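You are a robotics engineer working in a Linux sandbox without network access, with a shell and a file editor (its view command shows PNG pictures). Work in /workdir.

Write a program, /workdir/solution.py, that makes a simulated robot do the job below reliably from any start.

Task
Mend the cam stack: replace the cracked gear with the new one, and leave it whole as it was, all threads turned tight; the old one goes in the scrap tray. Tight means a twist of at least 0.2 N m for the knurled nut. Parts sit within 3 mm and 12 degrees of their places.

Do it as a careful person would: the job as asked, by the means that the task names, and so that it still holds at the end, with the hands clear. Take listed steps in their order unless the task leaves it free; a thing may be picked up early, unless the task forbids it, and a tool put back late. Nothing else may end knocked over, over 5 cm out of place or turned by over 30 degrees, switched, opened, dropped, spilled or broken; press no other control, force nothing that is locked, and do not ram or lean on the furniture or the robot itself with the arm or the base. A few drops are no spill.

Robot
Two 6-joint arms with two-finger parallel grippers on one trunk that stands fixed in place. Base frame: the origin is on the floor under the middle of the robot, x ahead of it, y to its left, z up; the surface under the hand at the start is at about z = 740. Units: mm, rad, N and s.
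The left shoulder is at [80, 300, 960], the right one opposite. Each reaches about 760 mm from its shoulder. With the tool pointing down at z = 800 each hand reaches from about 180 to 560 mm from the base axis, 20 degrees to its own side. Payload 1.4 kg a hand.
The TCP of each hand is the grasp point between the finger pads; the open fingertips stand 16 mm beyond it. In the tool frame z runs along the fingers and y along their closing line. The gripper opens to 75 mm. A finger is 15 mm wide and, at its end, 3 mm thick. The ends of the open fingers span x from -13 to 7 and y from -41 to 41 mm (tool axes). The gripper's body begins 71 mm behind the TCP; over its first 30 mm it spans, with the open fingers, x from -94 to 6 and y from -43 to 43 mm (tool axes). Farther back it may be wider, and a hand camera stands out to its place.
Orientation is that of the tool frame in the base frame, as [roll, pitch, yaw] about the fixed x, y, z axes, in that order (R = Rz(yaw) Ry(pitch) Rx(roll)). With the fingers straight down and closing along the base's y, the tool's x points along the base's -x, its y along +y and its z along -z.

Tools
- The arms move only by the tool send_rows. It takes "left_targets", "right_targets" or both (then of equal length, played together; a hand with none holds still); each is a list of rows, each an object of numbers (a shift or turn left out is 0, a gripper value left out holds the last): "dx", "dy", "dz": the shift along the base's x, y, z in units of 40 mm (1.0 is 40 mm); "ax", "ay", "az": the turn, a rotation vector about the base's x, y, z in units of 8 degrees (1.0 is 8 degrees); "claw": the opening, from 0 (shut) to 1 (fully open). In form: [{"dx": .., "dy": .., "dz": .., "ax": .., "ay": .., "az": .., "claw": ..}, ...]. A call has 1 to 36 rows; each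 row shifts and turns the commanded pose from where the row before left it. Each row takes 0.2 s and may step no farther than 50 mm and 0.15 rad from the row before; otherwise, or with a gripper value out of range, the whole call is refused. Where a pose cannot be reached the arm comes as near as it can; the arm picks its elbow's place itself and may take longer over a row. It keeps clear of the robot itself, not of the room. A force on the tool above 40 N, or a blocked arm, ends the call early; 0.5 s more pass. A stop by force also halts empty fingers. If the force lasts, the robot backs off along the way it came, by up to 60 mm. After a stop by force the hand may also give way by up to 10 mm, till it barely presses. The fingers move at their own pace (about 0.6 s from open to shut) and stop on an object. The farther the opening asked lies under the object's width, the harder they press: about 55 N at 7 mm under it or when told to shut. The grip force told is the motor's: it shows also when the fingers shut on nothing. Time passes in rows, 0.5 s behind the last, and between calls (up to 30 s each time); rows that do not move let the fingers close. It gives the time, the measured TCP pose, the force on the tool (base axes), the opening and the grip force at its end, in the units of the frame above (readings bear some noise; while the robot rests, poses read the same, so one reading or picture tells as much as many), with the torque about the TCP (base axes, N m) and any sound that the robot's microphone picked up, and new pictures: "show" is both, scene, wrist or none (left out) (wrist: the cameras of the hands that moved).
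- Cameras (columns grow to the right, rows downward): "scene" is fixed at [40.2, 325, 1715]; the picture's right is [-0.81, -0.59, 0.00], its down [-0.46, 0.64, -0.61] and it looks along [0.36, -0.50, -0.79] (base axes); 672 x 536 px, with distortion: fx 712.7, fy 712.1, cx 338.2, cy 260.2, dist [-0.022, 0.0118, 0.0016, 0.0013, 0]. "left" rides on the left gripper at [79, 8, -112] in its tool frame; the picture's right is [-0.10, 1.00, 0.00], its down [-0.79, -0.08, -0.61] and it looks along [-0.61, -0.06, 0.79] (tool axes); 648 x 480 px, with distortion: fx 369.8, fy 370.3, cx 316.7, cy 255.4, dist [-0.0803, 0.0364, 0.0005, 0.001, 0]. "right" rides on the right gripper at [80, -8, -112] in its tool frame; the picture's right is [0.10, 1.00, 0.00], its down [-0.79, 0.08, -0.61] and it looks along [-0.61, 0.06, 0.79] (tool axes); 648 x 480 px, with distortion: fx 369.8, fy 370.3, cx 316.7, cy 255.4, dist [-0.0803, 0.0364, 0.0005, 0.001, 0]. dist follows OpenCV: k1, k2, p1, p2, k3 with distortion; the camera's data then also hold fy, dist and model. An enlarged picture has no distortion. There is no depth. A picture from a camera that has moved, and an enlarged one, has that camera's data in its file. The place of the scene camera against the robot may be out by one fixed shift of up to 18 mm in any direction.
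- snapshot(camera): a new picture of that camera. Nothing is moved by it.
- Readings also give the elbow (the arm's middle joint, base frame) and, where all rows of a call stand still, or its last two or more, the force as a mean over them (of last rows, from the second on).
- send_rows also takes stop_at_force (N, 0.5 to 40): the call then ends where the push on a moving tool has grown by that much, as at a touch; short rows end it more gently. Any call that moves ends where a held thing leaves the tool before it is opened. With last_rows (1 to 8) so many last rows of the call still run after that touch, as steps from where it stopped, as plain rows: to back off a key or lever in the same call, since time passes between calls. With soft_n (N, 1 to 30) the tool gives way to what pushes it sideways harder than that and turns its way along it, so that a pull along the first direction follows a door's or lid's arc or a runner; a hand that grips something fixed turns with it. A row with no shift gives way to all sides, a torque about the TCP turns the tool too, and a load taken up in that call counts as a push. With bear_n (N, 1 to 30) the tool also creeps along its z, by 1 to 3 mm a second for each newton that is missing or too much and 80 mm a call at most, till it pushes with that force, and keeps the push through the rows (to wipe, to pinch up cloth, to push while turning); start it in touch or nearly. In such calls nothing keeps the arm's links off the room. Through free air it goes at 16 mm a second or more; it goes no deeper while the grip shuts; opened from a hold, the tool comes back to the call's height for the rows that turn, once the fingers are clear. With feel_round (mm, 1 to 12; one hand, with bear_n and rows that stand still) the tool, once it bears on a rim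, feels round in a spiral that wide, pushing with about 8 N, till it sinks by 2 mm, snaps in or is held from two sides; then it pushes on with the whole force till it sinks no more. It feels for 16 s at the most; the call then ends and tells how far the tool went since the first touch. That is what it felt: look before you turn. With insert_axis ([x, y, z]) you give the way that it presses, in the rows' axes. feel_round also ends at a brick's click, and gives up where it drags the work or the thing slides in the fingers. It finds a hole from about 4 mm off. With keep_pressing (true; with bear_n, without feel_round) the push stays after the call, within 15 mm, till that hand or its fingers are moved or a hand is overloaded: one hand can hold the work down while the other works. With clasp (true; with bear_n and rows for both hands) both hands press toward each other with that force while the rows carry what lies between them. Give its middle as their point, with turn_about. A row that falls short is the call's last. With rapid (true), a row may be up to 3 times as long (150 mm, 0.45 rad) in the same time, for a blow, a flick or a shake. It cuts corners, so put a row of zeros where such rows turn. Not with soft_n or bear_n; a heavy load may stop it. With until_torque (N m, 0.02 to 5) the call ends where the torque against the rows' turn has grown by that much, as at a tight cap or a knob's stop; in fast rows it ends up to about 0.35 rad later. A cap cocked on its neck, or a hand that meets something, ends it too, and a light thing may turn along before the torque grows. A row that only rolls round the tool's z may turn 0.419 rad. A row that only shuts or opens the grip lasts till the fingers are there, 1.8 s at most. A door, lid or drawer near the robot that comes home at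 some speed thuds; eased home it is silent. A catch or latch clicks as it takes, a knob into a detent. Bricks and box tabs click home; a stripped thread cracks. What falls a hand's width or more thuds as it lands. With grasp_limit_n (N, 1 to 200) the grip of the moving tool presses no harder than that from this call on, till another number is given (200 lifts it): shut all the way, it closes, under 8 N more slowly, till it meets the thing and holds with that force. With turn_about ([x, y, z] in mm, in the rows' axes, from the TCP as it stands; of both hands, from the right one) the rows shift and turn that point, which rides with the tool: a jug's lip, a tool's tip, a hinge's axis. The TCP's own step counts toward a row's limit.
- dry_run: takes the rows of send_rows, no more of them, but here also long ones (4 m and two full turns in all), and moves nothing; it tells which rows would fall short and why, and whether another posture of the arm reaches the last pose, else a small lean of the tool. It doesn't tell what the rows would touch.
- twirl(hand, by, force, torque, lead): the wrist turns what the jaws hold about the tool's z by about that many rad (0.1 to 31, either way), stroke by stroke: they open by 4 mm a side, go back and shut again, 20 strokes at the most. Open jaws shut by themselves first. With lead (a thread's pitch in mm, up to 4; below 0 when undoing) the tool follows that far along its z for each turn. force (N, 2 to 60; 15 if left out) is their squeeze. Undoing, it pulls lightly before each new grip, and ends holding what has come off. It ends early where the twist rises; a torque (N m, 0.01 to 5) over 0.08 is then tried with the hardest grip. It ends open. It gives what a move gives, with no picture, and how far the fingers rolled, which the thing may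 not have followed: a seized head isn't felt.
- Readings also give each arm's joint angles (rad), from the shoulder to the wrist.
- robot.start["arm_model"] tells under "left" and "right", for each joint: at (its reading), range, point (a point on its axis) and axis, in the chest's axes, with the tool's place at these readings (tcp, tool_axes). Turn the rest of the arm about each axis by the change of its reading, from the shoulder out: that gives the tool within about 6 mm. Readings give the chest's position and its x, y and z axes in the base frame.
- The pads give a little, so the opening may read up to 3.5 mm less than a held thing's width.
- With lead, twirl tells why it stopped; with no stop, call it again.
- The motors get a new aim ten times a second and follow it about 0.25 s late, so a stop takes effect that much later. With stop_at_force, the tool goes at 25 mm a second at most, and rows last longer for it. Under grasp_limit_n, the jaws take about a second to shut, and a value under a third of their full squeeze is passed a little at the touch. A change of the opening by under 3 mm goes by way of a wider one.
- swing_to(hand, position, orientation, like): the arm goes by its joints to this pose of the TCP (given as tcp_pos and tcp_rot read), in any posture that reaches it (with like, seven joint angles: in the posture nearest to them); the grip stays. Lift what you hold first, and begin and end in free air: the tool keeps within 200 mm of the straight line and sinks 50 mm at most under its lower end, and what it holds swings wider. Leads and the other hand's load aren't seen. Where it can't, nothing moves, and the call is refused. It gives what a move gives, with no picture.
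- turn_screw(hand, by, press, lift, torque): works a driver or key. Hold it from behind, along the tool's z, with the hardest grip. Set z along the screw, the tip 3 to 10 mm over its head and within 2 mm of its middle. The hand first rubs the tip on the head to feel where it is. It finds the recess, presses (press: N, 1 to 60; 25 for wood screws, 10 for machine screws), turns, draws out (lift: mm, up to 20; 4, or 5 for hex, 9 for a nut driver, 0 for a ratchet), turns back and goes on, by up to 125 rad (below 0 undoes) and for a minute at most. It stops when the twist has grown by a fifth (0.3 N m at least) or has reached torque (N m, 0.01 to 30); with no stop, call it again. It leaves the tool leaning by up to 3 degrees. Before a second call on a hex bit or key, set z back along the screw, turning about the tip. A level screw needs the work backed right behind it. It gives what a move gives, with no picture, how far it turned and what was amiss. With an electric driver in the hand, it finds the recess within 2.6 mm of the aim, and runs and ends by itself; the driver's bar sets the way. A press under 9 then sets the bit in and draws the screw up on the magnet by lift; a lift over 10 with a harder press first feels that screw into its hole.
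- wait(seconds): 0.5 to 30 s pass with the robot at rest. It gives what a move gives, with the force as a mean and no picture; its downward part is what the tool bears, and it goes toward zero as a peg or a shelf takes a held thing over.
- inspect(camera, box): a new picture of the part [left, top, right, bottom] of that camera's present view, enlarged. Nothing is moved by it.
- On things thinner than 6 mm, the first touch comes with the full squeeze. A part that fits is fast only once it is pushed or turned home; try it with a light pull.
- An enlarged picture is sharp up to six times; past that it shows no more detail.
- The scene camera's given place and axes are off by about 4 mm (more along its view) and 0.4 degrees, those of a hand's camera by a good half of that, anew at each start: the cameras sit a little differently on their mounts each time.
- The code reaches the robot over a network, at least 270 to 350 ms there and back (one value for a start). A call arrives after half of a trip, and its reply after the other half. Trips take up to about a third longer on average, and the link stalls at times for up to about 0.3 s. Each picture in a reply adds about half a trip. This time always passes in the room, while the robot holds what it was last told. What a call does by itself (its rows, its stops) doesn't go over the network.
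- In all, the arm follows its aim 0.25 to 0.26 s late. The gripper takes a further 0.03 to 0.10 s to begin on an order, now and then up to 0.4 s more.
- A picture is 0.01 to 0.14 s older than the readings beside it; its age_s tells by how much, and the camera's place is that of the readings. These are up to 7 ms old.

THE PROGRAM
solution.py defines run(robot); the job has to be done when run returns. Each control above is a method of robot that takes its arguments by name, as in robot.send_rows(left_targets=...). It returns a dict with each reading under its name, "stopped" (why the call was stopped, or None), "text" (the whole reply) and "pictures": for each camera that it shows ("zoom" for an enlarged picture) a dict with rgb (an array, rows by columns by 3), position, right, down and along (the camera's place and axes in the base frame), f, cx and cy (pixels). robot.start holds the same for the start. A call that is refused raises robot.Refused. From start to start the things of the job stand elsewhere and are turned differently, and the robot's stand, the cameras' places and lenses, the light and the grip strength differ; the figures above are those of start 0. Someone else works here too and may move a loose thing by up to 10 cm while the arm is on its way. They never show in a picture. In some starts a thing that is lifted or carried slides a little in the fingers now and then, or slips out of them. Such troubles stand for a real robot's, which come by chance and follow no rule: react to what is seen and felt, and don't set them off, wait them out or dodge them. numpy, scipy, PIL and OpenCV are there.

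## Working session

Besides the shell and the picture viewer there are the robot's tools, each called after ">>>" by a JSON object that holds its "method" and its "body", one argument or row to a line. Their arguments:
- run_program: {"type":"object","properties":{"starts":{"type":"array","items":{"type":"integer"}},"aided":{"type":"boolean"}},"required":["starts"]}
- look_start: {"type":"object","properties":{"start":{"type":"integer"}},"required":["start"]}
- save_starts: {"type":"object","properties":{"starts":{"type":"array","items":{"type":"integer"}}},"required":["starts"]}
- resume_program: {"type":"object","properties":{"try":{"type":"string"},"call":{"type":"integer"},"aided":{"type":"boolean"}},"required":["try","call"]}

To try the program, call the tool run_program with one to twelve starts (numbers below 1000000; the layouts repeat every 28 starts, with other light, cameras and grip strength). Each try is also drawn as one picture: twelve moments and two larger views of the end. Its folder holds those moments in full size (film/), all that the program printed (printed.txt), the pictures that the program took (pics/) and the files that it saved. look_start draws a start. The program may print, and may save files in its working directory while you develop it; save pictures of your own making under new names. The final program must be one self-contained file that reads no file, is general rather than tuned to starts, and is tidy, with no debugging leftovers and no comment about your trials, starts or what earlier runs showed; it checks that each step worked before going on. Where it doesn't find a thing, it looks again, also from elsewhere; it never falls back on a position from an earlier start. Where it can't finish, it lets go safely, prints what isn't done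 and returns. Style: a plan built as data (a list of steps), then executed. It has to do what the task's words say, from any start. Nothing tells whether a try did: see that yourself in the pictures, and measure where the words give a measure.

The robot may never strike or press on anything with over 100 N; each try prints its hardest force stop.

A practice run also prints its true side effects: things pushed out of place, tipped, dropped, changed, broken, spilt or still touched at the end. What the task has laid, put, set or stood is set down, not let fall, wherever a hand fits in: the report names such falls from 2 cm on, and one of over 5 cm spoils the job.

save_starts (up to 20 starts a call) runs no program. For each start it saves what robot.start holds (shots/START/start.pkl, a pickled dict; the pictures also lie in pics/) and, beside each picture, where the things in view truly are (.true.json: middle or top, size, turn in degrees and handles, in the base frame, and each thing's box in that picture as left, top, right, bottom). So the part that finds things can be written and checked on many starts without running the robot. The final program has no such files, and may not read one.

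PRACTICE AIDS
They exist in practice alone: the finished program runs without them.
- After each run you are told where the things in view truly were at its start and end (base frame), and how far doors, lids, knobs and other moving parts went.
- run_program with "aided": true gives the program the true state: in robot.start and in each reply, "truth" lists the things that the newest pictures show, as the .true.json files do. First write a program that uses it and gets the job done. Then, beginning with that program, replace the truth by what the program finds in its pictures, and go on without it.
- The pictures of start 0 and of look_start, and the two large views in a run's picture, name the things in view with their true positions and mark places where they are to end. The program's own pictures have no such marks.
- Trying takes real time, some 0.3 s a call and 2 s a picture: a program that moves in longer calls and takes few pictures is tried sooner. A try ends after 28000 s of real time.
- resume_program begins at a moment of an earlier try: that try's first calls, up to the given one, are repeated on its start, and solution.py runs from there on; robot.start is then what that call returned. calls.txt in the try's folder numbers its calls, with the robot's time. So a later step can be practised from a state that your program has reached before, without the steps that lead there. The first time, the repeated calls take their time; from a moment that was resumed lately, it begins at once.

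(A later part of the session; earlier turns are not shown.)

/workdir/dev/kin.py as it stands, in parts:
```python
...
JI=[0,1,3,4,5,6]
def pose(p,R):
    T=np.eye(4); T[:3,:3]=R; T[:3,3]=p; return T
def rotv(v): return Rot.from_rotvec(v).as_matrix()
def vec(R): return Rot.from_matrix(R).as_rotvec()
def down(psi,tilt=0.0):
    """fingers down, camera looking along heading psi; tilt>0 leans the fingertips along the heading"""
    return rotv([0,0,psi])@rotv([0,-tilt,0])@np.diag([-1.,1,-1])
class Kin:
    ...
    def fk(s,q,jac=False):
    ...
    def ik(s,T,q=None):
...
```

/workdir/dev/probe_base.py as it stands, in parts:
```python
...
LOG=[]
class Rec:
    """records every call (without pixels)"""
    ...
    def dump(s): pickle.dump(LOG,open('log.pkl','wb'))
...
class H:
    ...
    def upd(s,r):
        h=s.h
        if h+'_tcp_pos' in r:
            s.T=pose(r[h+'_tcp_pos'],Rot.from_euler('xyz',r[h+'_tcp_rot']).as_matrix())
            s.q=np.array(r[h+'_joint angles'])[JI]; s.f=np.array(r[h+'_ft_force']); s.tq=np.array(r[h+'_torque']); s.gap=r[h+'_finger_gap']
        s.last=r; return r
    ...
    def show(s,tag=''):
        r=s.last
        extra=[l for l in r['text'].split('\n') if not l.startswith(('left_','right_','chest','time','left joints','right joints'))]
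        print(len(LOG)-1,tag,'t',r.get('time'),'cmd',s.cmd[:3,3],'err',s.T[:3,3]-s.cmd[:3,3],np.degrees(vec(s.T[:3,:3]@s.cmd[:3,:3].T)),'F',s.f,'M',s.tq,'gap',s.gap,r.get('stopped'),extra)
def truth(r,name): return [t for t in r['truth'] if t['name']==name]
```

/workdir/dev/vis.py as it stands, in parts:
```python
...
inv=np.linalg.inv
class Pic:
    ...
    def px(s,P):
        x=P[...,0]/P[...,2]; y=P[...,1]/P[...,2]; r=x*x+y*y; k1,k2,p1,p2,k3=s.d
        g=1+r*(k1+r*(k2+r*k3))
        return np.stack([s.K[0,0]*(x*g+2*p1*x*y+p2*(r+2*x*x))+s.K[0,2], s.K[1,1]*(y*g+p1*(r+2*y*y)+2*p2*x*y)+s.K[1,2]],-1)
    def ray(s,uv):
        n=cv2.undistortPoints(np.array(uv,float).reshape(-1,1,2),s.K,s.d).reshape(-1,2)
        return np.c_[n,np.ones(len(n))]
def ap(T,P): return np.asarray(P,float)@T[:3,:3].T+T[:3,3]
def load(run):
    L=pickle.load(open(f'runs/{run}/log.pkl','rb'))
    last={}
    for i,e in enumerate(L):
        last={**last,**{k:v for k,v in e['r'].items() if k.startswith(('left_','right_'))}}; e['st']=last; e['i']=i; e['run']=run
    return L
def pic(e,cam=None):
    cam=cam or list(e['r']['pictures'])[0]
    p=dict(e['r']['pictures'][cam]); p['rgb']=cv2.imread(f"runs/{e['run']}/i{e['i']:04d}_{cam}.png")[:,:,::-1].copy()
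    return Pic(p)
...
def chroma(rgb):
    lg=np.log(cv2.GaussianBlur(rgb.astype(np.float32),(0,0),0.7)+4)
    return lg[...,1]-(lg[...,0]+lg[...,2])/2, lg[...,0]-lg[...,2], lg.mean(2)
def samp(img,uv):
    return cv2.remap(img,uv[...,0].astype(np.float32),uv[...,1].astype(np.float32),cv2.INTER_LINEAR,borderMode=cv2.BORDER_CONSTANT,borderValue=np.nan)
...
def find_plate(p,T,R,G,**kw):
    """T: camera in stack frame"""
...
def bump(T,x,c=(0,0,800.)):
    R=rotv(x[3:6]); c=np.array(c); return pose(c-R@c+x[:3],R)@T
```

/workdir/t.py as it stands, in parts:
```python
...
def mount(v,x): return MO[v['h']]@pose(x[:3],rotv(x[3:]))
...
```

View /workdir/tmp/m.png

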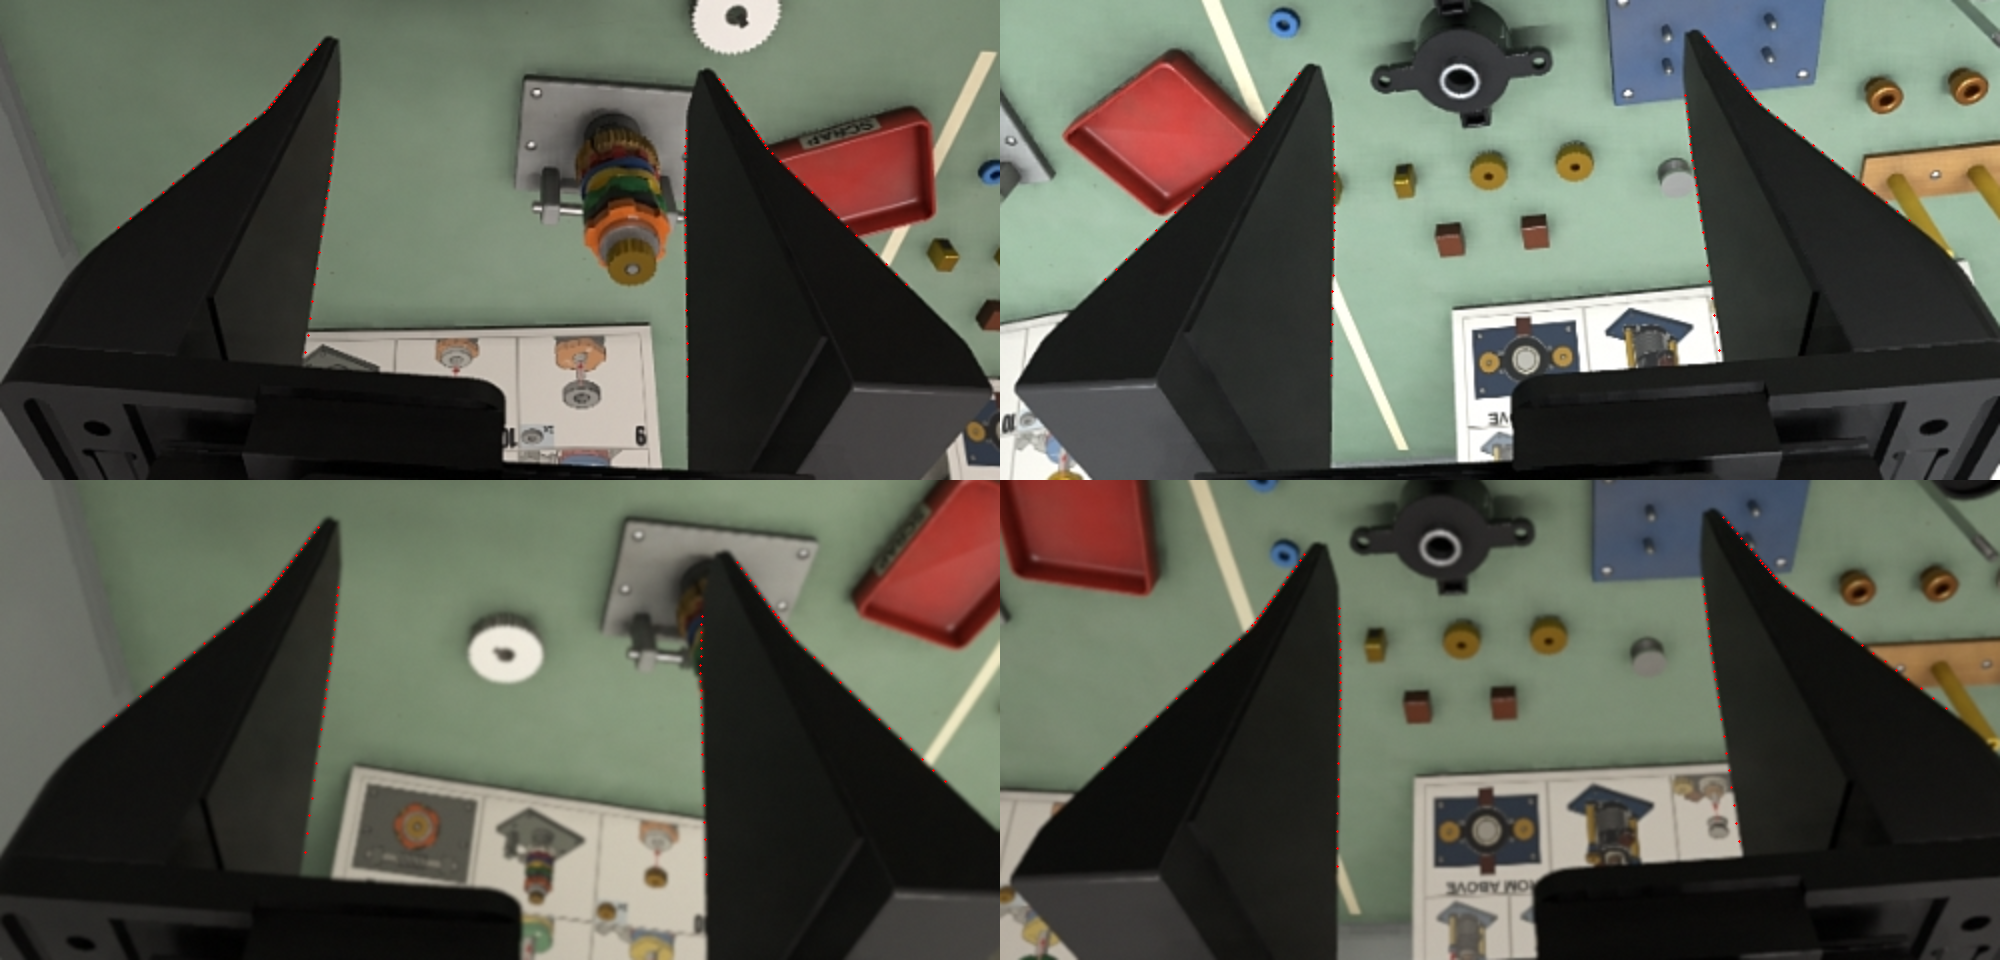

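```bash
cd /workdir; cat >> dev/vis.py <<'E'
eul=lambda a: Rot.from_euler('xyz',a,degrees=True).as_matrix()
MO={'right':pose([79.56,-7.77,-111.8],eul([-37.72,0,84.4])),'left':pose([79.7,7.77,-111.35],eul([-37.72,0,95.6]))}
def finger_model():
    g=np.array([2.58,5.35,6.82,13.44,20.07,-6.94,-16.21,-24.08,-38.25,7.49]);ZO=np.array([12,-4,-12,-28,-44.]); ZF=np.array([14,4,-8,-30.])
    P=[];Tn=[];N=[]
    for sg in(-1,1):
        for K,n in((np.c_[np.full(5,g[9]),sg*(37.5+g[:5]),ZO],sg),(np.c_[g[5:9],np.full(4,sg*37.5),ZF],-sg)):
            for a,b in zip(K,K[1:]):
                for t in np.arange(.0625,1,.125): P.append(a+(b-a)*t);Tn.append((b-a)/np.linalg.norm(b-a));N.append([0,n,0])
    return np.array(P),np.array(Tn),np.array(N,float)
def fit_mount(p,h):
    P,Tn,N=finger_model(); x=np.zeros(6); lum=cv2.GaussianBlur(p.rgb.astype(np.float32).mean(2),(0,0),.6); mount=lambda x:MO[h]@pose(x[:3],rotv(x[3:]))
    for R in [16,10,5,3,3]:
        Ti=inv(mount(x))
        uv=p.px(ap(Ti,P)); t=p.px(ap(Ti,P+Tn*.1))-uv; n=np.c_[t[:,1],-t[:,0]]; n/=np.linalg.norm(n,axis=1)[:,None]
        n*=np.sign(((p.px(ap(Ti,P+N*.1))-uv)*n).sum(1))[:,None]
        s=np.arange(-R-3,R+3.1,.5); pr=samp(lum,uv[:,None]+n[:,None]*s[None,:,None]); out=[]
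        for i,b in enumerate(pr):
            lb=np.log(b+20); d=(lb[4:]-lb[:-4])[4:-4]; j=int(np.argmax(d))+6
            gi,go=b[j-6:j-3].mean(),b[j+4:j+7].mean()
            if not(go>1.4*gi and gi<100): continue
            e=s[j+4]+.25-np.clip((b[j-4:j+5]-gi)/(go-gi),-.2,1.2).sum()*.5
            out.append((i,*(uv[i]+n[i]*e),*n[i]))
        o=np.array(out); i,q,n=o[:,0].astype(int),o[:,1:3],o[:,3:5]
        x=least_squares(lambda x:np.r_[((p.px(ap(inv(mount(x)),P[i]))-q)*n).sum(1),x[:3]/2.5*.3,x[3:]/.004*.3],x,loss='soft_l1',f_scale=.3,x_scale=[1,1,1,.004,.004,.004]).x
    return mount(x)
E
cat > t2.py <<'E'
import sys; sys.path.insert(0,'dev')
from vis import *
def nut_tip(p,G,uv0,dist):
    g,rb,br=G; s=p.f/dist
    n,lab,st,cen=cv2.connectedComponentsWithStats((rb<0.75).astype(np.uint8))
    for k in range(1,n):
        if not 12*s*s<st[k,4]<70*s*s: continue
        ring=cen[k]+7*s*np.c_[np.cos(np.arange(20)*.314),np.sin(np.arange(20)*.314)]
        if np.nan_to_num(samp((rb>1.0).astype(np.float32),ring[None])).mean()>0.9 and np.linalg.norm(cen[k]-uv0)<4*s: return cen[k]
res=pickle.load(open('tmp/obs.pkl','rb'))
kw=dict(x0=-37,x1=53,w=62,top=748,rho=2)
for run,x0 in [('004_start10',[0,-.005,0,.03,0,0]),('004_start2',[0,0,0,-.012,0,0]),('004_start5',[0,0,0,-.075,0,0])]:
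    L=load(run); c=np.array([t for t in L[0]['r']['truth'] if t['name']=='cracked gear'][0]['centre'])*[1,1,0]
    K=Kin(L[0]['r'],'right'); M=fit_mount(pic(L[0],'right'),'right'); print(run,M[:3,3]-MO['right'][:3,3])
    V=[]
    for e in L[1:33]:
        p=pic(e); q,_=K.ik(p.T@inv(MO['right']),np.array(e['st']['right_joint angles'])[JI]); V.append(dict(p=p,G=chroma(p.rgb),q=q,e=e))
    def cam(v,x):
        F,J=K.fk(v['q'],True); sag=np.zeros(6); sag[1:3]=x[12:14]*(J[2,1:3]+np.array([400,300]))/400*.01
        return pose(-c,np.eye(3))@K.fk(v['q']+x[:6]+sag)@M@pose([0,0,0],rotv(x[6:9]))@pose(x[9:12],np.eye(3))
    x=np.zeros(15); sd=np.r_[[.05]*6,[.003]*3,[.4]*3,3,3,.01]
    ok={i:T for i,T,n in res[run] if n>100}
    x=least_squares(lambda x:np.r_[np.concatenate([(lambda D:np.r_[D[:3,3],vec(D[:3,:3])*200])(inv(pose(-c,np.eye(3))@ok[v['e']['i']])@cam(v,x)) for v in V if v['e']['i'] in ok and v['e']['i'] not in(11,13)]),x/sd],x,x_scale=sd).x
    def rs(v,T,fs):
        i,q,n,P,ID=v['o']; Ti=inv(T); S=np.array([1+fs,1+fs,1]); sc=370/v['p'].f
        r=((v['p'].px(ap(Ti,P[i])*S)-q)*n).sum(1)*np.where(ID[i,1]>.05,.3,1)*sc
        return r if v['tip'] is None else np.r_[r,4*sc*(v['p'].px(ap(Ti,[0,0,872.5])*S)-v['tip'])]
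    for R in [8,5,3]:
        for v in V:
            T=cam(v,x); v['o']=find_plate(v['p'],T,R*v['p'].f/370,v['G'],**kw); t=ap(inv(T),[0,0,872.5]); v['tip']=nut_tip(v['p'],v['G'],v['p'].px(t),t[2])
        r=least_squares(lambda x:np.concatenate([rs(v,cam(v,x),x[14]) for v in V]+[x/sd*2]),x,x_scale=sd,loss='cauchy',f_scale=R/3,max_nfev=15); x=r.x
    print('dq',np.degrees(x[:6]),'mount',np.degrees(x[6:9]),x[9:12],'sag',x[12:14],'f%',x[14]*100,'med',np.median(abs(r.fun)))
    for v in V:
        T=cam(v,x)
        if len(v['o'][0])<60: continue
        y=least_squares(lambda y:np.r_[rs(v,bump(T,y,(0,0,872)),x[14]),y/[2,2,2,.01,.01,.01]],np.zeros(6),loss='cauchy',f_scale=.4,x_scale=[1,1,1,.005,.005,.005]).x
        if v['e']['i']%2 or run=='004_start10': print('  ',v['e']['i'],len(v['o'][0]),v['tip'] is not None,y[:3],np.degrees(y[3:]),np.degrees(v['q']).round())
E
time python3 t2.py 2>&1 | grep -v Warn
```

```text
004_start10 [ 0.68 -1.38  1.48]
dq [ 0.51  0.98  2.29 -1.59  1.55 -0.65] mount [1.41 0.02 0.84] [ -0.    14.87 -13.75] sag [ 0.19 -5.69] f% 1.4153894187848912 med 0.36066890195738177
   1 144 True [-0.51 -2.66 -0.41] [ 0.45 -0.42 -0.04] [26. 25. 84. 70. 90. 26.]
   2 71 False [-0.17 -1.77 -0.07] [-0.07 -0.1  -0.14] [26. 25. 84. 70. 90. 26.]
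   3 133 True [-0.18 -0.9  -0.48] [ 0.63 -0.37  0.31] [24. 32. 81. 67. 90. 25.]
   4 75 False [-0.    0.23 -0.46] [ 0.04 -0.15  0.19] [24. 32. 81. 67. 90. 25.]
   5 141 True [ 0.04 -1.17 -0.24] [ 0.66 -0.38  0.22] [23. 40. 69. 71. 90. 23.]
   6 93 False [-0.3  -0.88 -0.32] [ 0.43 -0.29  0.17] [23. 40. 69. 71. 90. 23.]
   7 136 True [ 0.58 -0.36 -0.75] [0.19 0.15 0.35] [20. 38. 73. 70. 90. 50.]
   8 92 False [ 0.06 -0.01 -0.88] [-0.   -0.04  0.38] [20. 38. 73. 70. 90. 50.]
   9 142 True [ 0.59 -0.11  0.37] [0.05 0.12 0.37] [18. 43. 62. 75. 90. 63.]
   10 79 True [ 0.53 -0.25  0.49] [0.1  0.24 0.32] [18. 43. 62. 75. 90. 63.]
   11 125 True [ 1.82  0.63 -0.1 ] [-0.06  0.82  0.13] [17. 38. 72. 71. 90. 97.]
   12 69 True [1.65 0.6  0.2 ] [0.01 0.83 0.2 ] [17. 38. 72. 71. 90. 97.]
   13 135 False [-0.06 -4.88 -2.04] [ 2.14  0.03 -0.22] [ 28.  43.  61.  77.  90. -72.]
   15 126 True [ 0.67 -1.61 -0.68] [1.8  0.18 0.05] [ 23.  33.  80.  67.  90. -38.]
   17 100 False [ 1.35  0.07 -0.8 ] [ 0.66  0.04 -0.07] [19. 30. 94. 56. 90. -1.]
   19 99 False [ 2.84 -3.79 -2.08] [0.59 0.1  0.05] [25. 34. 95. 51. 90. 25.]
   21 72 False [ 6.34 -1.42 -3.72] [ 0.08 -0.09  0.19] [ 28.  23. 111.  33.  97.  27.]
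   23 105 False [-1.09 -1.61  0.07] [0.5  0.11 0.03] [23. 45. 75. 73. 84. 23.]
   25 111 False [ 3.32 -2.01 -1.42] [-0.56 -0.04  0.02] [30. 40. 79. 62. 90. 80.]
   27 90 False [ 1.31 -0.19 -0.3 ] [-1.81  0.13 -0.09] [34. 36. 70. 73. 99. 83.]
   29 145 True [ 0.73 -0.27 -0.36] [ 0.12 -0.01  0.28] [20. 36. 72. 71. 90. 51.]
   30 92 False [ 0.23 -0.17 -0.35] [ 0.01 -0.07  0.28] [20. 36. 72. 71. 90. 51.]
   31 145 True [ 0.49 -0.09  0.2 ] [0.07 0.12 0.33] [18. 44. 60. 75. 90. 62.]
   32 74 True [ 0.33 -0.22  0.36] [0.11 0.2  0.3 ] [18. 44. 60. 75. 90. 62.]
004_start2 [ 1.31 -0.42 -1.4 ]
dq [-0.14 -1.49  2.57 -1.83  0.44 -0.  ] mount [ 0.36 -0.   -1.2 ] [ 3.16 -0.03 -0.25] sag [-3.55 -3.02] f% 0.17274468149102218 med 0.4092637211119137
   1 144 True [ 1.99 -0.17 -1.16] [ 0.06  0.46 -0.21] [33. 31. 76. 73. 90. 32.]
   3 138 True [ 2.51 -0.42 -1.16] [ 0.21  0.53 -0.2 ] [30. 38. 72. 70. 90. 30.]
   5 142 True [ 1.66  0.13 -0.29] [ 0.28  0.26 -0.3 ] [29. 45. 59. 75. 90. 28.]
   7 143 True [ 0.7  -0.77 -0.71] [ 0.32  0.14 -0.24] [26. 42. 65. 73. 90. 56.]
   9 147 True [-0.46  0.18  0.83] [ 0.02 -0.14 -0.3 ] [24. 49. 51. 79. 90. 68.]
   11 134 True [-1.75 -0.28  1.31] [-0.01 -0.69 -0.43] [ 23.  42.  65.  74.  90. 103.]
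   13 142 True [ 0.56 -2.31 -0.03] [ 0.48  0.02 -0.53] [25. 58. 34. 87. 90. 33.]
   15 146 True [ 0.98  0.11 -0.21] [ 0.09  0.19 -0.21] [20. 32. 83. 65. 90. 66.]
   17 86 False [ 0.41  0.   -2.15] [-0.36 -0.13 -0.24] [ 20.  22. 108.  50.  90. 106.]
   19 89 False [ 0.94 -0.32 -1.56] [-0.52 -0.05 -0.48] [ 23.  22. 110.  48.  90. 117.]
   21 91 False [ 1.21 -0.47 -2.61] [-0.53 -0.04 -0.5 ] [ 24.  20. 115.  41.  92. 118.]
   23 69 False [-0.07  0.23 -0.1 ] [ 0.05  0.08 -0.09] [ 20.  42.  79.  83.  83. 111.]
   25 60 True [ 0.03 -0.07 -0.18] [-0.62 -0.43 -0.34] [ 20.  41.  80.  81.  81. 118.]
   27 62 True [ 0.   -0.08 -0.19] [-0.58 -0.42 -0.43] [ 20.  40.  79.  82.  82. 118.]
   29 69 False [-0.05  0.22 -0.24] [ 0.06 -0.05 -0.26] [ 14.  45.  73.  87.  84. 100.]
   31 72 False [-0.05  0.19 -0.86] [ 0.02  0.04 -0.09] [ 12.  47.  69.  88.  82. 105.]
004_start5 [-1.18  1.44  2.22]
dq [ 1.7   0.38  0.38 -2.65  1.96 -0.9 ] mount [-1.45 -0.36  2.08] [-0.05 -0.06 -8.22] sag [-2.68  1.36] f% 0.19456218083099194 med 0.33295353304440667
   1 143 True [-0.05 -0.56 -0.81] [ 0.2  -0.28 -0.25] [32. 32. 75. 73. 90. 32.]
   3 129 True [-0.33 -0.06  0.28] [ 0.17 -0.36  0.04] [31. 38. 71. 71. 90. 30.]
   5 144 True [-0.96 -0.5   0.16] [ 0.23 -0.63 -0.  ] [29. 46. 58. 76. 90. 29.]
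   7 141 True [-0.46 -2.09  0.1 ] [ 1.02 -0.09  0.02] [26. 43. 65. 73. 90. 56.]
   9 137 False [-0.58 -0.43  0.07] [ 0.13 -0.06  0.08] [24. 49. 51. 79. 90. 68.]
   11 136 False [-0.09 -6.64  1.93] [ 3.15 -0.    0.02] [ 23.  42.  64.  74.  90. 103.]
   13 151 False [-1.2  -3.53  0.11] [-0.05 -0.61 -0.28] [26. 59. 33. 88. 90. 32.]
   15 145 False [-2.1  -2.84 -0.97] [ 1.02 -0.04  0.09] [20. 32. 85. 64. 90. 66.]
   17 84 False [-0.21 -0.32  0.38] [ 0.1   0.09 -0.4 ] [ 20.  22. 108.  50.  90. 106.]
   19 91 False [-0.44  0.15  3.4 ] [ 0.61  0.   -0.56] [ 23.  23. 109.  48.  90. 117.]
   21 90 False [-0.72 -0.1   3.59] [ 0.72  0.11 -0.37] [ 24.  20. 115.  41.  92. 117.]
   23 68 False [-0.5   3.16 -0.13] [ 0.04 -0.05 -0.83] [ 20.  42.  79.  83.  82. 111.]
   25 65 False [ 0.2   0.8  -0.08] [ 0.11 -0.44 -0.87] [ 20.  41.  80.  81.  81. 118.]
   27 68 False [ 0.84  1.83 -0.18] [ 0.08 -0.09 -0.83] [ 20.  40.  79.  82.  82. 118.]
   29 75 False [-3.31  0.89  1.08] [ 0.06 -1.33 -0.65] [ 14.  45.  73.  87.  84. 100.]
   31 85 False [ 0.12 -0.69  0.34] [ 0.05 -0.05 -1.01] [ 12.  49.  68.  88.  81. 107.]
real	0m22.856s
user	0m29.370s
sys	0m0.475s
```

```bash
cd /workdir; cat >> dev/vis.py <<'E'
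def gn(f,n,steps,nrob,scale,iters=4,x=None):
    """IRLS; the first nrob residuals are robust"""
    x=np.zeros(n) if x is None else x.copy()
    for it in range(iters):
        r=f(x); J=np.array([(f(x+np.eye(n)[k]*steps[k])-r)/steps[k] for k in range(n)]).T
        w=np.ones(len(r)); w[:nrob]=1/(1+(r[:nrob]/scale)**2)
        H=J.T@(J*w[:,None]); x=x-np.linalg.solve(H,J.T@(w*r))
    return x,H,r
def nut_tip(p,G,uv0,dist,tol=4):
    g,rb,br=G; s=p.f/dist
    n,lab,st,cen=cv2.connectedComponentsWithStats((rb<0.75).astype(np.uint8))
    for k in range(1,n):
        if not 12*s*s<st[k,4]<70*s*s: continue
        ring=cen[k]+7*s*np.c_[np.cos(np.arange(20)*.314),np.sin(np.arange(20)*.314)]
        if np.nan_to_num(samp((rb>1.0).astype(np.float32),ring[None])).mean()>0.9 and np.linalg.norm(cen[k]-uv0)<tol*s: return cen[k]
def fit_stack(p,T0,Rs=(8,5,3,3),tipz=872.5,kw=dict(x0=-37,x1=53,w=62,top=748,rho=2),tol=8,sd=(5,.03)):
    G=chroma(p.rgb); sc=p.f/370; x=np.zeros(6); c=(0,0,872)
    t=ap(inv(T0),[0,0,tipz]); tip=nut_tip(p,G,p.px(t),t[2],tol) if tipz else None
    if tip is not None and tol>10:
        T0=T0@pose([0,0,0],Rot.align_vectors([t],[p.ray(tip)[0]])[0].as_matrix())
    for R in Rs:
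        i,q,n,P,ID=find_plate(p,bump(T0,x,c),R*sc,G,**kw); w=np.where(ID[i,1]>.05,.3,1)/(.5*sc)
        def f(x):
            Ti=inv(bump(T0,x,c))
            return np.r_[((p.px(ap(Ti,P[i]))-q)*n).sum(1)*w, [] if tip is None else (p.px(ap(Ti,[0,0,tipz]))-tip)/(.25*sc), x/np.repeat(sd,3)]
        x,H,r=gn(f,6,[.01]*3+[1e-4]*3,len(i),R/3,x=x)
    return bump(T0,x,c),H,int((abs(r[:len(i)])<1.5).sum()),tip is not None
E
cat > t2.py <<'E'
import sys; sys.path.insert(0,'dev')
from vis import *
for run,x0 in [('004_start10',[0,-.005,0,.03,0,0]),('004_start2',[0,0,0,-.012,0,0]),('004_start5',[0,0,0,-.075,0,0])]:
    L=load(run); c=np.array([t for t in L[0]['r']['truth'] if t['name']=='cracked gear'][0]['centre'])*[1,1,0]
    K=Kin(L[0]['r'],'right'); M=fit_mount(pic(L[0],'right'),'right'); print(run,M[:3,3]-MO['right'][:3,3])
    V=[]
    for e in L[1:33:2]:
        p=pic(e); q,_=K.ik(p.T@inv(MO['right']),np.array(e['st']['right_joint angles'])[JI]); V.append(dict(p=p,q=q,e=e))
    def cam(v,x):
        F,J=K.fk(v['q'],True); sag=np.zeros(6); sag[1:3]=x[12:14]*(abs(J[2,1:3])-np.array([400,300]))/400*.01
        return pose(-c,np.eye(3))@K.fk(v['q']+x[:6]+sag)@M@pose([0,0,0],rotv(x[6:9]))@pose(x[9:12],np.eye(3))
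    x=np.zeros(14); sd=np.r_[[.03]*6,[.003]*3,[.4]*3,2,2]
    for rnd in range(3):
        W=[]
        for v in V:
            T,H,n,tip=fit_stack(v['p'],cam(v,x),Rs=(22,12,8,5,3,3) if rnd==0 else (8,5,3,3),tol=25 if rnd==0 else 6)
            if n>70 and (tip or rnd): v.update(T=T,n=n,tip=tip,H=H,S=np.linalg.cholesky(inv(inv(H)+np.diag([.3]*3+[.002]*3)**2)).T); W.append(v)
        def dev(v,x):
            D=cam(v,x)@inv(v['T']); return np.r_[ap(D,[0,0,872])-[0,0,872],vec(D[:3,:3])]
        x,H,r=gn(lambda x:np.concatenate([v['S']@dev(v,x) for v in W]+[x/sd]),14,sd*.001,6*len(W),2,x=x)
    print('dq',np.degrees(x[:6]),'mount',np.degrees(x[6:9]),x[9:12],'sag',x[12:14]); print('sd',np.degrees(np.sqrt(np.diag(inv(H))))[:6])
    for v in W:
        y=dev(v,x); s=np.sqrt(np.diag(inv(v['H']))); print('  ',v['e']['i'],v['n'],v['tip'],y[:3],np.degrees(y[3:]),np.degrees(v['q']).round(),'sd',s[:3].round(1),np.degrees(s[3:]).round(1))
E
time python3 t2.py 2>&1 | grep -v Warn
```

```text
004_start10 [ 0.68 -1.38  1.48]
dq [-0.38  1.57 -1.92  2.29  0.31 -0.93] mount [ 0.22  0.12 -0.07] [ 0.28  0.69 -0.21] sag [-2.39  4.48]
sd [0.04 0.08 0.16 0.12 0.05 0.14]
   1 146 True [-0.59  2.75  0.22] [0.08 0.17 0.21] [26. 25. 84. 70. 90. 26.] sd [0.3 0.2 0.2] [0.1 0.1 0.1]
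   3 135 True [ 0.11  0.52 -0.19] [-0.04  0.02 -0.18] [24. 32. 81. 67. 90. 25.] sd [0.3 0.1 0.2] [0.1 0.1 0.1]
   5 142 True [-0.61 -0.33 -0.24] [-0.01 -0.03 -0.09] [23. 40. 69. 71. 90. 23.] sd [0.2 0.1 0.2] [0.1 0.1 0.1]
   7 137 True [-0.2   0.31  0.29] [-0.02 -0.29 -0.12] [20. 38. 73. 70. 90. 50.] sd [0.2 0.1 0.2] [0.1 0.1 0.1]
   9 127 True [-0.26 -0.67 -0.51] [ 0.02 -0.02 -0.14] [18. 43. 62. 75. 90. 63.] sd [0.1 0.1 0.2] [0.1 0.1 0.1]
   11 121 True [ 1.16 -0.27  0.1 ] [ 0.   -0.04 -0.05] [17. 38. 72. 71. 90. 97.] sd [0.1 0.2 0.2] [0.1 0.1 0.1]
   13 126 True [-0.31 -0.05  0.42] [ 0.09 -0.01  0.23] [ 28.  43.  61.  77.  90. -72.] sd [0.1 0.2 0.3] [0.1 0.1 0.1]
   15 119 True [ 0.2  -2.26  0.24] [ 0.14 -0.21  0.08] [ 23.  33.  80.  67.  90. -38.] sd [0.2 0.3 0.4] [0.1 0.1 0.2]
   17 105 False [ 0.61 -1.28  0.21] [ 0.23 -0.07  0.2 ] [19. 30. 94. 56. 90. -1.] sd [0.7 0.9 1.1] [0.5 0.5 0.3]
   19 92 False [ 0.05  4.58 -0.54] [-0.08 -0.34  0.05] [25. 34. 95. 51. 90. 25.] sd [0.6 0.8 0.2] [0.3 0.3 0.2]
   21 75 False [ 1.49  4.1  -0.15] [ 0.05 -0.23  0.08] [ 28.  23. 111.  33.  97.  27.] sd [0.6 0.6 0.2] [0.2 0.3 0.2]
   23 105 False [-1.39  1.31 -0.75] [ 0.08 -0.37 -0.17] [23. 45. 75. 73. 84. 23.] sd [0.7 0.8 0.3] [0.3 0.3 0.2]
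   25 126 False [0.24 5.06 1.85] [0.44 0.53 0.17] [30. 40. 79. 62. 90. 80.] sd [0.6 0.6 0.7] [0.4 0.4 0.2]
   27 131 False [-0.63  5.26  2.29] [-0.02  0.2  -0.05] [34. 36. 70. 73. 99. 83.] sd [1.  0.7 0.8] [0.4 0.6 0.3]
   29 141 True [-0.57  0.11  0.06] [ 0.04 -0.09 -0.05] [20. 36. 72. 71. 90. 51.] sd [0.2 0.1 0.2] [0.1 0.1 0.1]
   31 127 True [-0.37 -0.77 -0.32] [-0.01 -0.02 -0.11] [18. 44. 60. 75. 90. 62.] sd [0.1 0.1 0.2] [0.1 0.1 0.1]
004_start2 [ 1.31 -0.42 -1.4 ]
dq [ 0.17 -0.09  0.42 -0.38  0.63 -0.3 ] mount [0.16 0.08 0.05] [0.02 0.35 0.23] sag [-0.27  3.68]
sd [0.05 0.11 0.17 0.14 0.08 0.14]
   1 141 True [-0.05 -0.34 -0.12] [ 0.14  0.03 -0.09] [33. 31. 76. 73. 90. 32.] sd [0.3 0.2 0.2] [0.1 0.1 0.1]
   3 138 True [-0.31 -0.07  0.32] [ 0.09 -0.11 -0.1 ] [30. 38. 72. 70. 90. 30.] sd [0.3 0.1 0.2] [0.1 0.1 0.1]
   5 142 True [-0.05 -0.65  0.2 ] [0.11 0.03 0.02] [29. 45. 59. 75. 90. 28.] sd [0.2 0.1 0.2] [0.1 0.1 0.1]
   7 143 True [-0.09  0.14  0.86] [-0.08 -0.22 -0.04] [26. 42. 65. 73. 90. 56.] sd [0.2 0.1 0.2] [0.1 0.1 0.1]
   9 131 True [ 0.48  0.05 -0.33] [-0.12  0.06 -0.05] [24. 49. 51. 79. 90. 68.] sd [0.1 0.1 0.2] [0.1 0.1 0.1]
   11 124 True [ 0.6   1.16 -0.44] [-0.3   0.2   0.11] [ 23.  42.  65.  74.  90. 103.] sd [0.1 0.2 0.2] [0.1 0.1 0.1]
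   13 140 True [-0.63  1.37  0.47] [-0.    0.07  0.22] [25. 58. 34. 87. 90. 33.] sd [0.2 0.1 0.2] [0.  0.1 0.1]
   15 143 True [ 0.28 -0.67 -0.18] [-0.   -0.2  -0.08] [20. 32. 83. 65. 90. 66.] sd [0.2 0.1 0.2] [0.  0.1 0.1]
   17 84 False [ 0.06 -0.1   0.06] [ 0.22 -0.05  0.07] [ 20.  22. 108.  50.  90. 106.] sd [1.5 2.2 1.7] [0.6 0.9 0.4]
   19 88 False [-0.64  0.96 -0.4 ] [ 0.23 -0.08  0.25] [ 23.  22. 110.  48.  90. 117.] sd [1.2 3.2 1.4] [1.  0.7 0.3]
   21 90 False [-0.86  1.99  0.6 ] [ 0.02 -0.11  0.25] [ 24.  20. 115.  41.  92. 118.] sd [1.2 3.2 1.6] [0.9 0.8 0.4]
   31 71 False [-1.39 -0.82 -0.2 ] [-0.09 -0.46  0.02] [ 12.  47.  69.  88.  82. 105.] sd [2.  2.1 0.6] [0.9 0.8 0.2]
004_start5 [-1.18  1.44  2.22]
dq [ 1.18 -2.65  3.56 -4.55  1.36  0.55] mount [-0.    0.02 -0.06] [ 0.18 -0.22 -0.17] sag [ 5.53 -1.11]
sd [0.05 0.1  0.16 0.15 0.08 0.15]
   1 145 True [-0.49 -0.68  0.2 ] [0.16 0.28 0.2 ] [32. 32. 75. 73. 90. 32.] sd [0.3 0.2 0.2] [0.1 0.1 0.1]
   3 129 True [ 0.61 -1.06 -0.3 ] [ 0.1   0.4  -0.09] [31. 38. 71. 71. 90. 30.] sd [0.3 0.1 0.2] [0.1 0.1 0.1]
   5 142 True [ 2.24 -0.24  0.38] [-0.05  0.73 -0.07] [29. 46. 58. 76. 90. 29.] sd [0.2 0.1 0.2] [0.1 0.1 0.1]
   7 142 True [1.84 0.28 0.02] [-0.07  0.54 -0.07] [26. 43. 65. 73. 90. 56.] sd [0.2 0.1 0.2] [0.1 0.1 0.1]
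   9 131 True [ 3.97  1.73 -0.53] [-0.29  0.87 -0.19] [24. 49. 51. 79. 90. 68.] sd [0.2 0.1 0.2] [0.1 0.1 0.1]
   11 126 True [ 3.11  1.91 -1.91] [-0.45  1.03 -0.03] [ 23.  42.  64.  74.  90. 103.] sd [0.1 0.2 0.3] [0.1 0.1 0.1]
   13 141 False [5.01 3.97 1.52] [0.19 0.95 0.18] [26. 59. 33. 88. 90. 32.] sd [0.8 2.1 0.2] [0.9 0.4 0.1]
   15 142 True [1.63 0.3  1.43] [ 0.25 -0.01 -0.14] [20. 32. 85. 64. 90. 66.] sd [0.2 0.1 0.1] [0.  0.1 0.1]
   17 82 False [ 0.54 -0.17  0.91] [0.24 0.31 0.08] [ 20.  22. 108.  50.  90. 106.] sd [1.5 2.2 1.8] [0.6 0.9 0.4]
   19 91 True [-0.84  0.23 -0.31] [-0.16 -0.16  0.29] [ 23.  23. 109.  48.  90. 117.] sd [0.4 0.2 0.3] [0.  0.1 0.2]
   21 89 True [-0.74 -0.2  -0.42] [-0.11 -0.38  0.38] [ 24.  20. 115.  41.  92. 117.] sd [0.4 0.2 0.3] [0.  0.1 0.2]
   23 71 False [ 2.49 -4.76 -6.37] [-0.78  1.18 -0.21] [ 20.  42.  79.  83.  82. 111.] sd [1.6 3.3 1.4] [1.3 0.7 0.2]
   29 72 False [ 1.23  3.21 11.49] [-0.32  0.53 -0.09] [ 14.  45.  73.  87.  84. 100.] sd [1.1 2.8 1.5] [1.4 0.5 0.1]
   31 74 False [-1.37  2.94  2.13] [-0.71 -0.67  0.13] [ 12.  49.  68.  88.  81. 107.] sd [1.7 1.8 0.5] [0.8 0.7 0.2]
real	0m14.563s
user	0m13.707s
sys	0m0.289s
```

```bash
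cd /workdir; cat > dev/p2.py <<'E'
rad=np.radians
def measure(rb,R,c,M,E,**kw):
    p=Pic(rb.snapshot(camera='right')['pictures']['right']); Tr=p.T@inv(MO['right'])
    T,H,n,tip=fit_stack(p,pose(-c,np.eye(3))@Tr@E@M,**kw)
    Tt=pose(c,np.eye(3))@T@inv(M); print('   true',Tt[:3,3]-c,np.degrees(vec(Tt[:3,:3]@np.diag([-1.,1,-1]))),n,tip)
    return Tt,inv(Tr)@Tt
def servo(rb,R,c,M,E,goal,n=4,**kw):
    for k in range(n):
        Tt,E=measure(rb,R,c,M,E,**kw)
        dp=goal[:3,3]-Tt[:3,3]; dR=goal[:3,:3]@Tt[:3,:3].T
        if np.linalg.norm(dp)<0.9 and np.linalg.norm(vec(dR))<.01: break
        R.go(pose(R.cmd[:3,3]+dp,dR@R.cmd[:3,:3]))
    return E
def rel(R,d,**kw):
    T=R.cmd.copy(); T[:3,3]+=d; return R.go(T,**kw)
def run(robot):
    rb=Rec(robot); R=H(rb,'right')
    c=np.array(truth(robot.start,'cracked gear')[0]['centre'])*[1,1,0]
    M=fit_mount(Pic(robot.start['pictures']['right']),'right')
    R.go(pose(c+[-80,0,930],down(0)))
    goal=pose(c+[0,0,900],down(rad(-55)))
    R.go(pose(c+[0,0,910],down(rad(-55))))
    Tt,E=measure(rb,R,c,M,np.eye(4),Rs=(22,12,8,5,3,3),tol=25)
    E=servo(rb,R,c,M,E,goal)
    rel(R,[0,0,-23],claw=0.5,step=8)
    measure(rb,R,c,M,E)
    rb.inspect(camera='right',box=[240,140,440,290])
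    for k in range(5):
        R.upd(rb.twirl(hand='right',by=-31,force=25,lead=-1.0)); R.show('twirl')
        rb.inspect(camera='right',box=[240,140,440,290]); print(truth(R.last,'knurled nut'))
        if R.gap<28: break
    rel(R,[0,0,20],step=8,show='both')
    rb.inspect(camera='right',box=[240,140,440,290])
    rb.dump()
E
cat > mk.sh <<'E'
#!/bin/bash
cd /workdir; (cat dev/kin.py; grep -v '^from kin' dev/vis.py; cat dev/probe_base.py; for f in "$@"; do cat dev/$f; done; cat <<'F'
_run=run
def run(robot):
    import contextlib, traceback
    with open('out.txt','w',buffering=1) as fh, contextlib.redirect_stdout(fh):
        try: _run(robot)
        except Exception: traceback.print_exc(file=fh)
        pickle.dump(LOG,open('log.pkl','wb'))
F
) > solution.py
E
chmod +x mk.sh; ./mk.sh p2.py
```

```text
(no output)
```

>>> {"method": "run_program", "body": {
  "starts": [10,5],
  "aided": true
}}

```text
start 10: the program ran to its end; ended at 275 s after 23 calls; force stops 0; side effects: cs nut is still touched; picture: runs/005_start10/film.png
truly, at the start (base frame, mm): new gear middle [349.0, -2.0, 748.0], turned -137.0 degrees; pattern cam middle [464.0, -130.0, 795.0], turned -90.0 degrees; pattern cam middle [464.0, -131.0, 805.0], turned -90.0 degrees; pattern cam middle [464.0, -130.0, 815.0], turned -90.0 degrees; pattern cam middle [464.0, -130.0, 825.0], turned -90.0 degrees; pattern cam middle [464.0, -130.0, 835.0], turned -90.0 degrees; pattern cam middle [464.0, -131.0, 845.0], turned -90.0 degrees; pressure plate middle [464.0, -130.0, 854.0], turned -90.0 degrees; knurled nut middle [464.0, -130.0, 865.0], turned -90.0 degrees; cracked gear middle [464.0, -130.0, 782.0], turned -90.0 degrees; scrap top [526.0, 47.0, 744.0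], turned -82.0 degrees; top end bell middle [449.0, 250.0, 764.0], turned -90.0 degrees; thick washer middle [419.0, 143.0, 744.0], turned -90.0 degrees; thick washer middle [474.0, 143.0, 744.0], turned -90.0 degrees; thumb nut middle [549.0, 310.0, 747.0], turned -90.0 degrees; thumb nut middle [549.0, 250.0, 747.0], turned -90.0 degrees
truly, at the end (base frame, mm): new gear middle [349.0, -2.0, 748.0], turned -137.0 degrees; pattern cam middle [464.0, -130.0, 795.0], turned -84.0 degrees; pattern cam middle [464.0, -131.0, 805.0], turned -84.0 degrees; pattern cam middle [464.0, -130.0, 815.0], turned -84.0 degrees; pattern cam middle [464.0, -130.0, 825.0], turned -84.0 degrees; pattern cam middle [464.0, -130.0, 835.0], turned -84.0 degrees; pattern cam middle [464.0, -131.0, 845.0], turned -84.0 degrees; pressure plate middle [464.0, -130.0, 854.0], turned -83.0 degrees; knurled nut middle [464.0, -130.0, 865.0], turned 133.0 degrees; cracked gear middle [464.0, -130.0, 782.0], turned -84.0 degrees; scrap top [526.0, 47.0, 744.0], turned -82.0 degrees; scrap tray middle [526.0, 47.0, 751.0], turned -82.0 degrees; thick washer middle [474.0, 143.0, 744.0], turned -90.0 degrees; top end bell middle [449.0, 250.0, 764.0], turned -90.0 degrees; cam stack leaflet middle [764.0, -67.0, 873.0], turned -87.0 degrees; thick washer middle [419.0, 143.0, 744.0], turned -90.0 degrees

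start 5: the program ran to its end; ended at 258 s after 26 calls; force stops 0; side effects: cs cam green is still touched; cs cam orange is still touched; picture: runs/005_start5/film.png
truly, at the start (base frame, mm): new gear middle [316.0, 49.0, 748.0], turned 124.0 degrees; pattern cam middle [464.0, -80.0, 795.0], turned -90.0 degrees; pattern cam middle [464.0, -81.0, 805.0], turned -90.0 degrees; pattern cam middle [464.0, -80.0, 815.0], turned -90.0 degrees; pattern cam middle [464.0, -80.0, 825.0], turned -90.0 degrees; pattern cam middle [464.0, -80.0, 835.0], turned -90.0 degrees; pattern cam middle [464.0, -81.0, 845.0], turned -90.0 degrees; pressure plate middle [464.0, -80.0, 854.0], turned -90.0 degrees; knurled nut middle [464.0, -80.0, 865.0], turned -90.0 degrees; cracked gear middle [464.0, -80.0, 782.0], turned -90.0 degrees; scrap top [532.0, 90.0, 744.0], turned -116.0 degrees; top end bell middle [449.0, 300.0, 764.0], turned -90.0 degrees; thick washer middle [419.0, 193.0, 744.0], turned -90.0 degrees; thick washer middle [474.0, 193.0, 744.0], turned -90.0 degrees; thumb nut middle [549.0, 300.0, 747.0], turned -90.0 degrees; brush cartridge middle [549.0, 240.0, 750.0], turned -90.0 degrees
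truly, at the end (base frame, mm): new gear middle [316.0, 49.0, 748.0], turned 124.0 degrees; pattern cam middle [465.0, -80.0, 795.0], turned -80.0 degrees; pattern cam middle [465.0, -81.0, 805.0], turned -80.0 degrees; pattern cam middle [465.0, -80.0, 815.0], turned -80.0 degrees; pattern cam middle [465.0, -80.0, 825.0], turned -82.0 degrees; pattern cam middle [464.0, -80.0, 835.0], turned -84.0 degrees; pattern cam middle [464.0, -80.0, 844.0], turned -76.0 degrees; pressure plate middle [464.0, -80.0, 853.0], turned -59.0 degrees; knurled nut middle [464.0, -80.0, 865.0], turned -56.0 degrees; cracked gear middle [465.0, -80.0, 782.0], turned -83.0 degrees; scrap top [532.0, 90.0, 744.0], turned -116.0 degrees; scrap tray middle [532.0, 90.0, 751.0], turned -116.0 degrees; thick washer middle [474.0, 193.0, 744.0], turned -90.0 degrees; brush cartridge middle [549.0, 185.0, 750.0], turned -90.0 degrees; thick washer middle [419.0, 193.0, 744.0], turned -90.0 degrees; top end bell middle [449.0, 300.0, 764.0], turned -90.0 degrees
```

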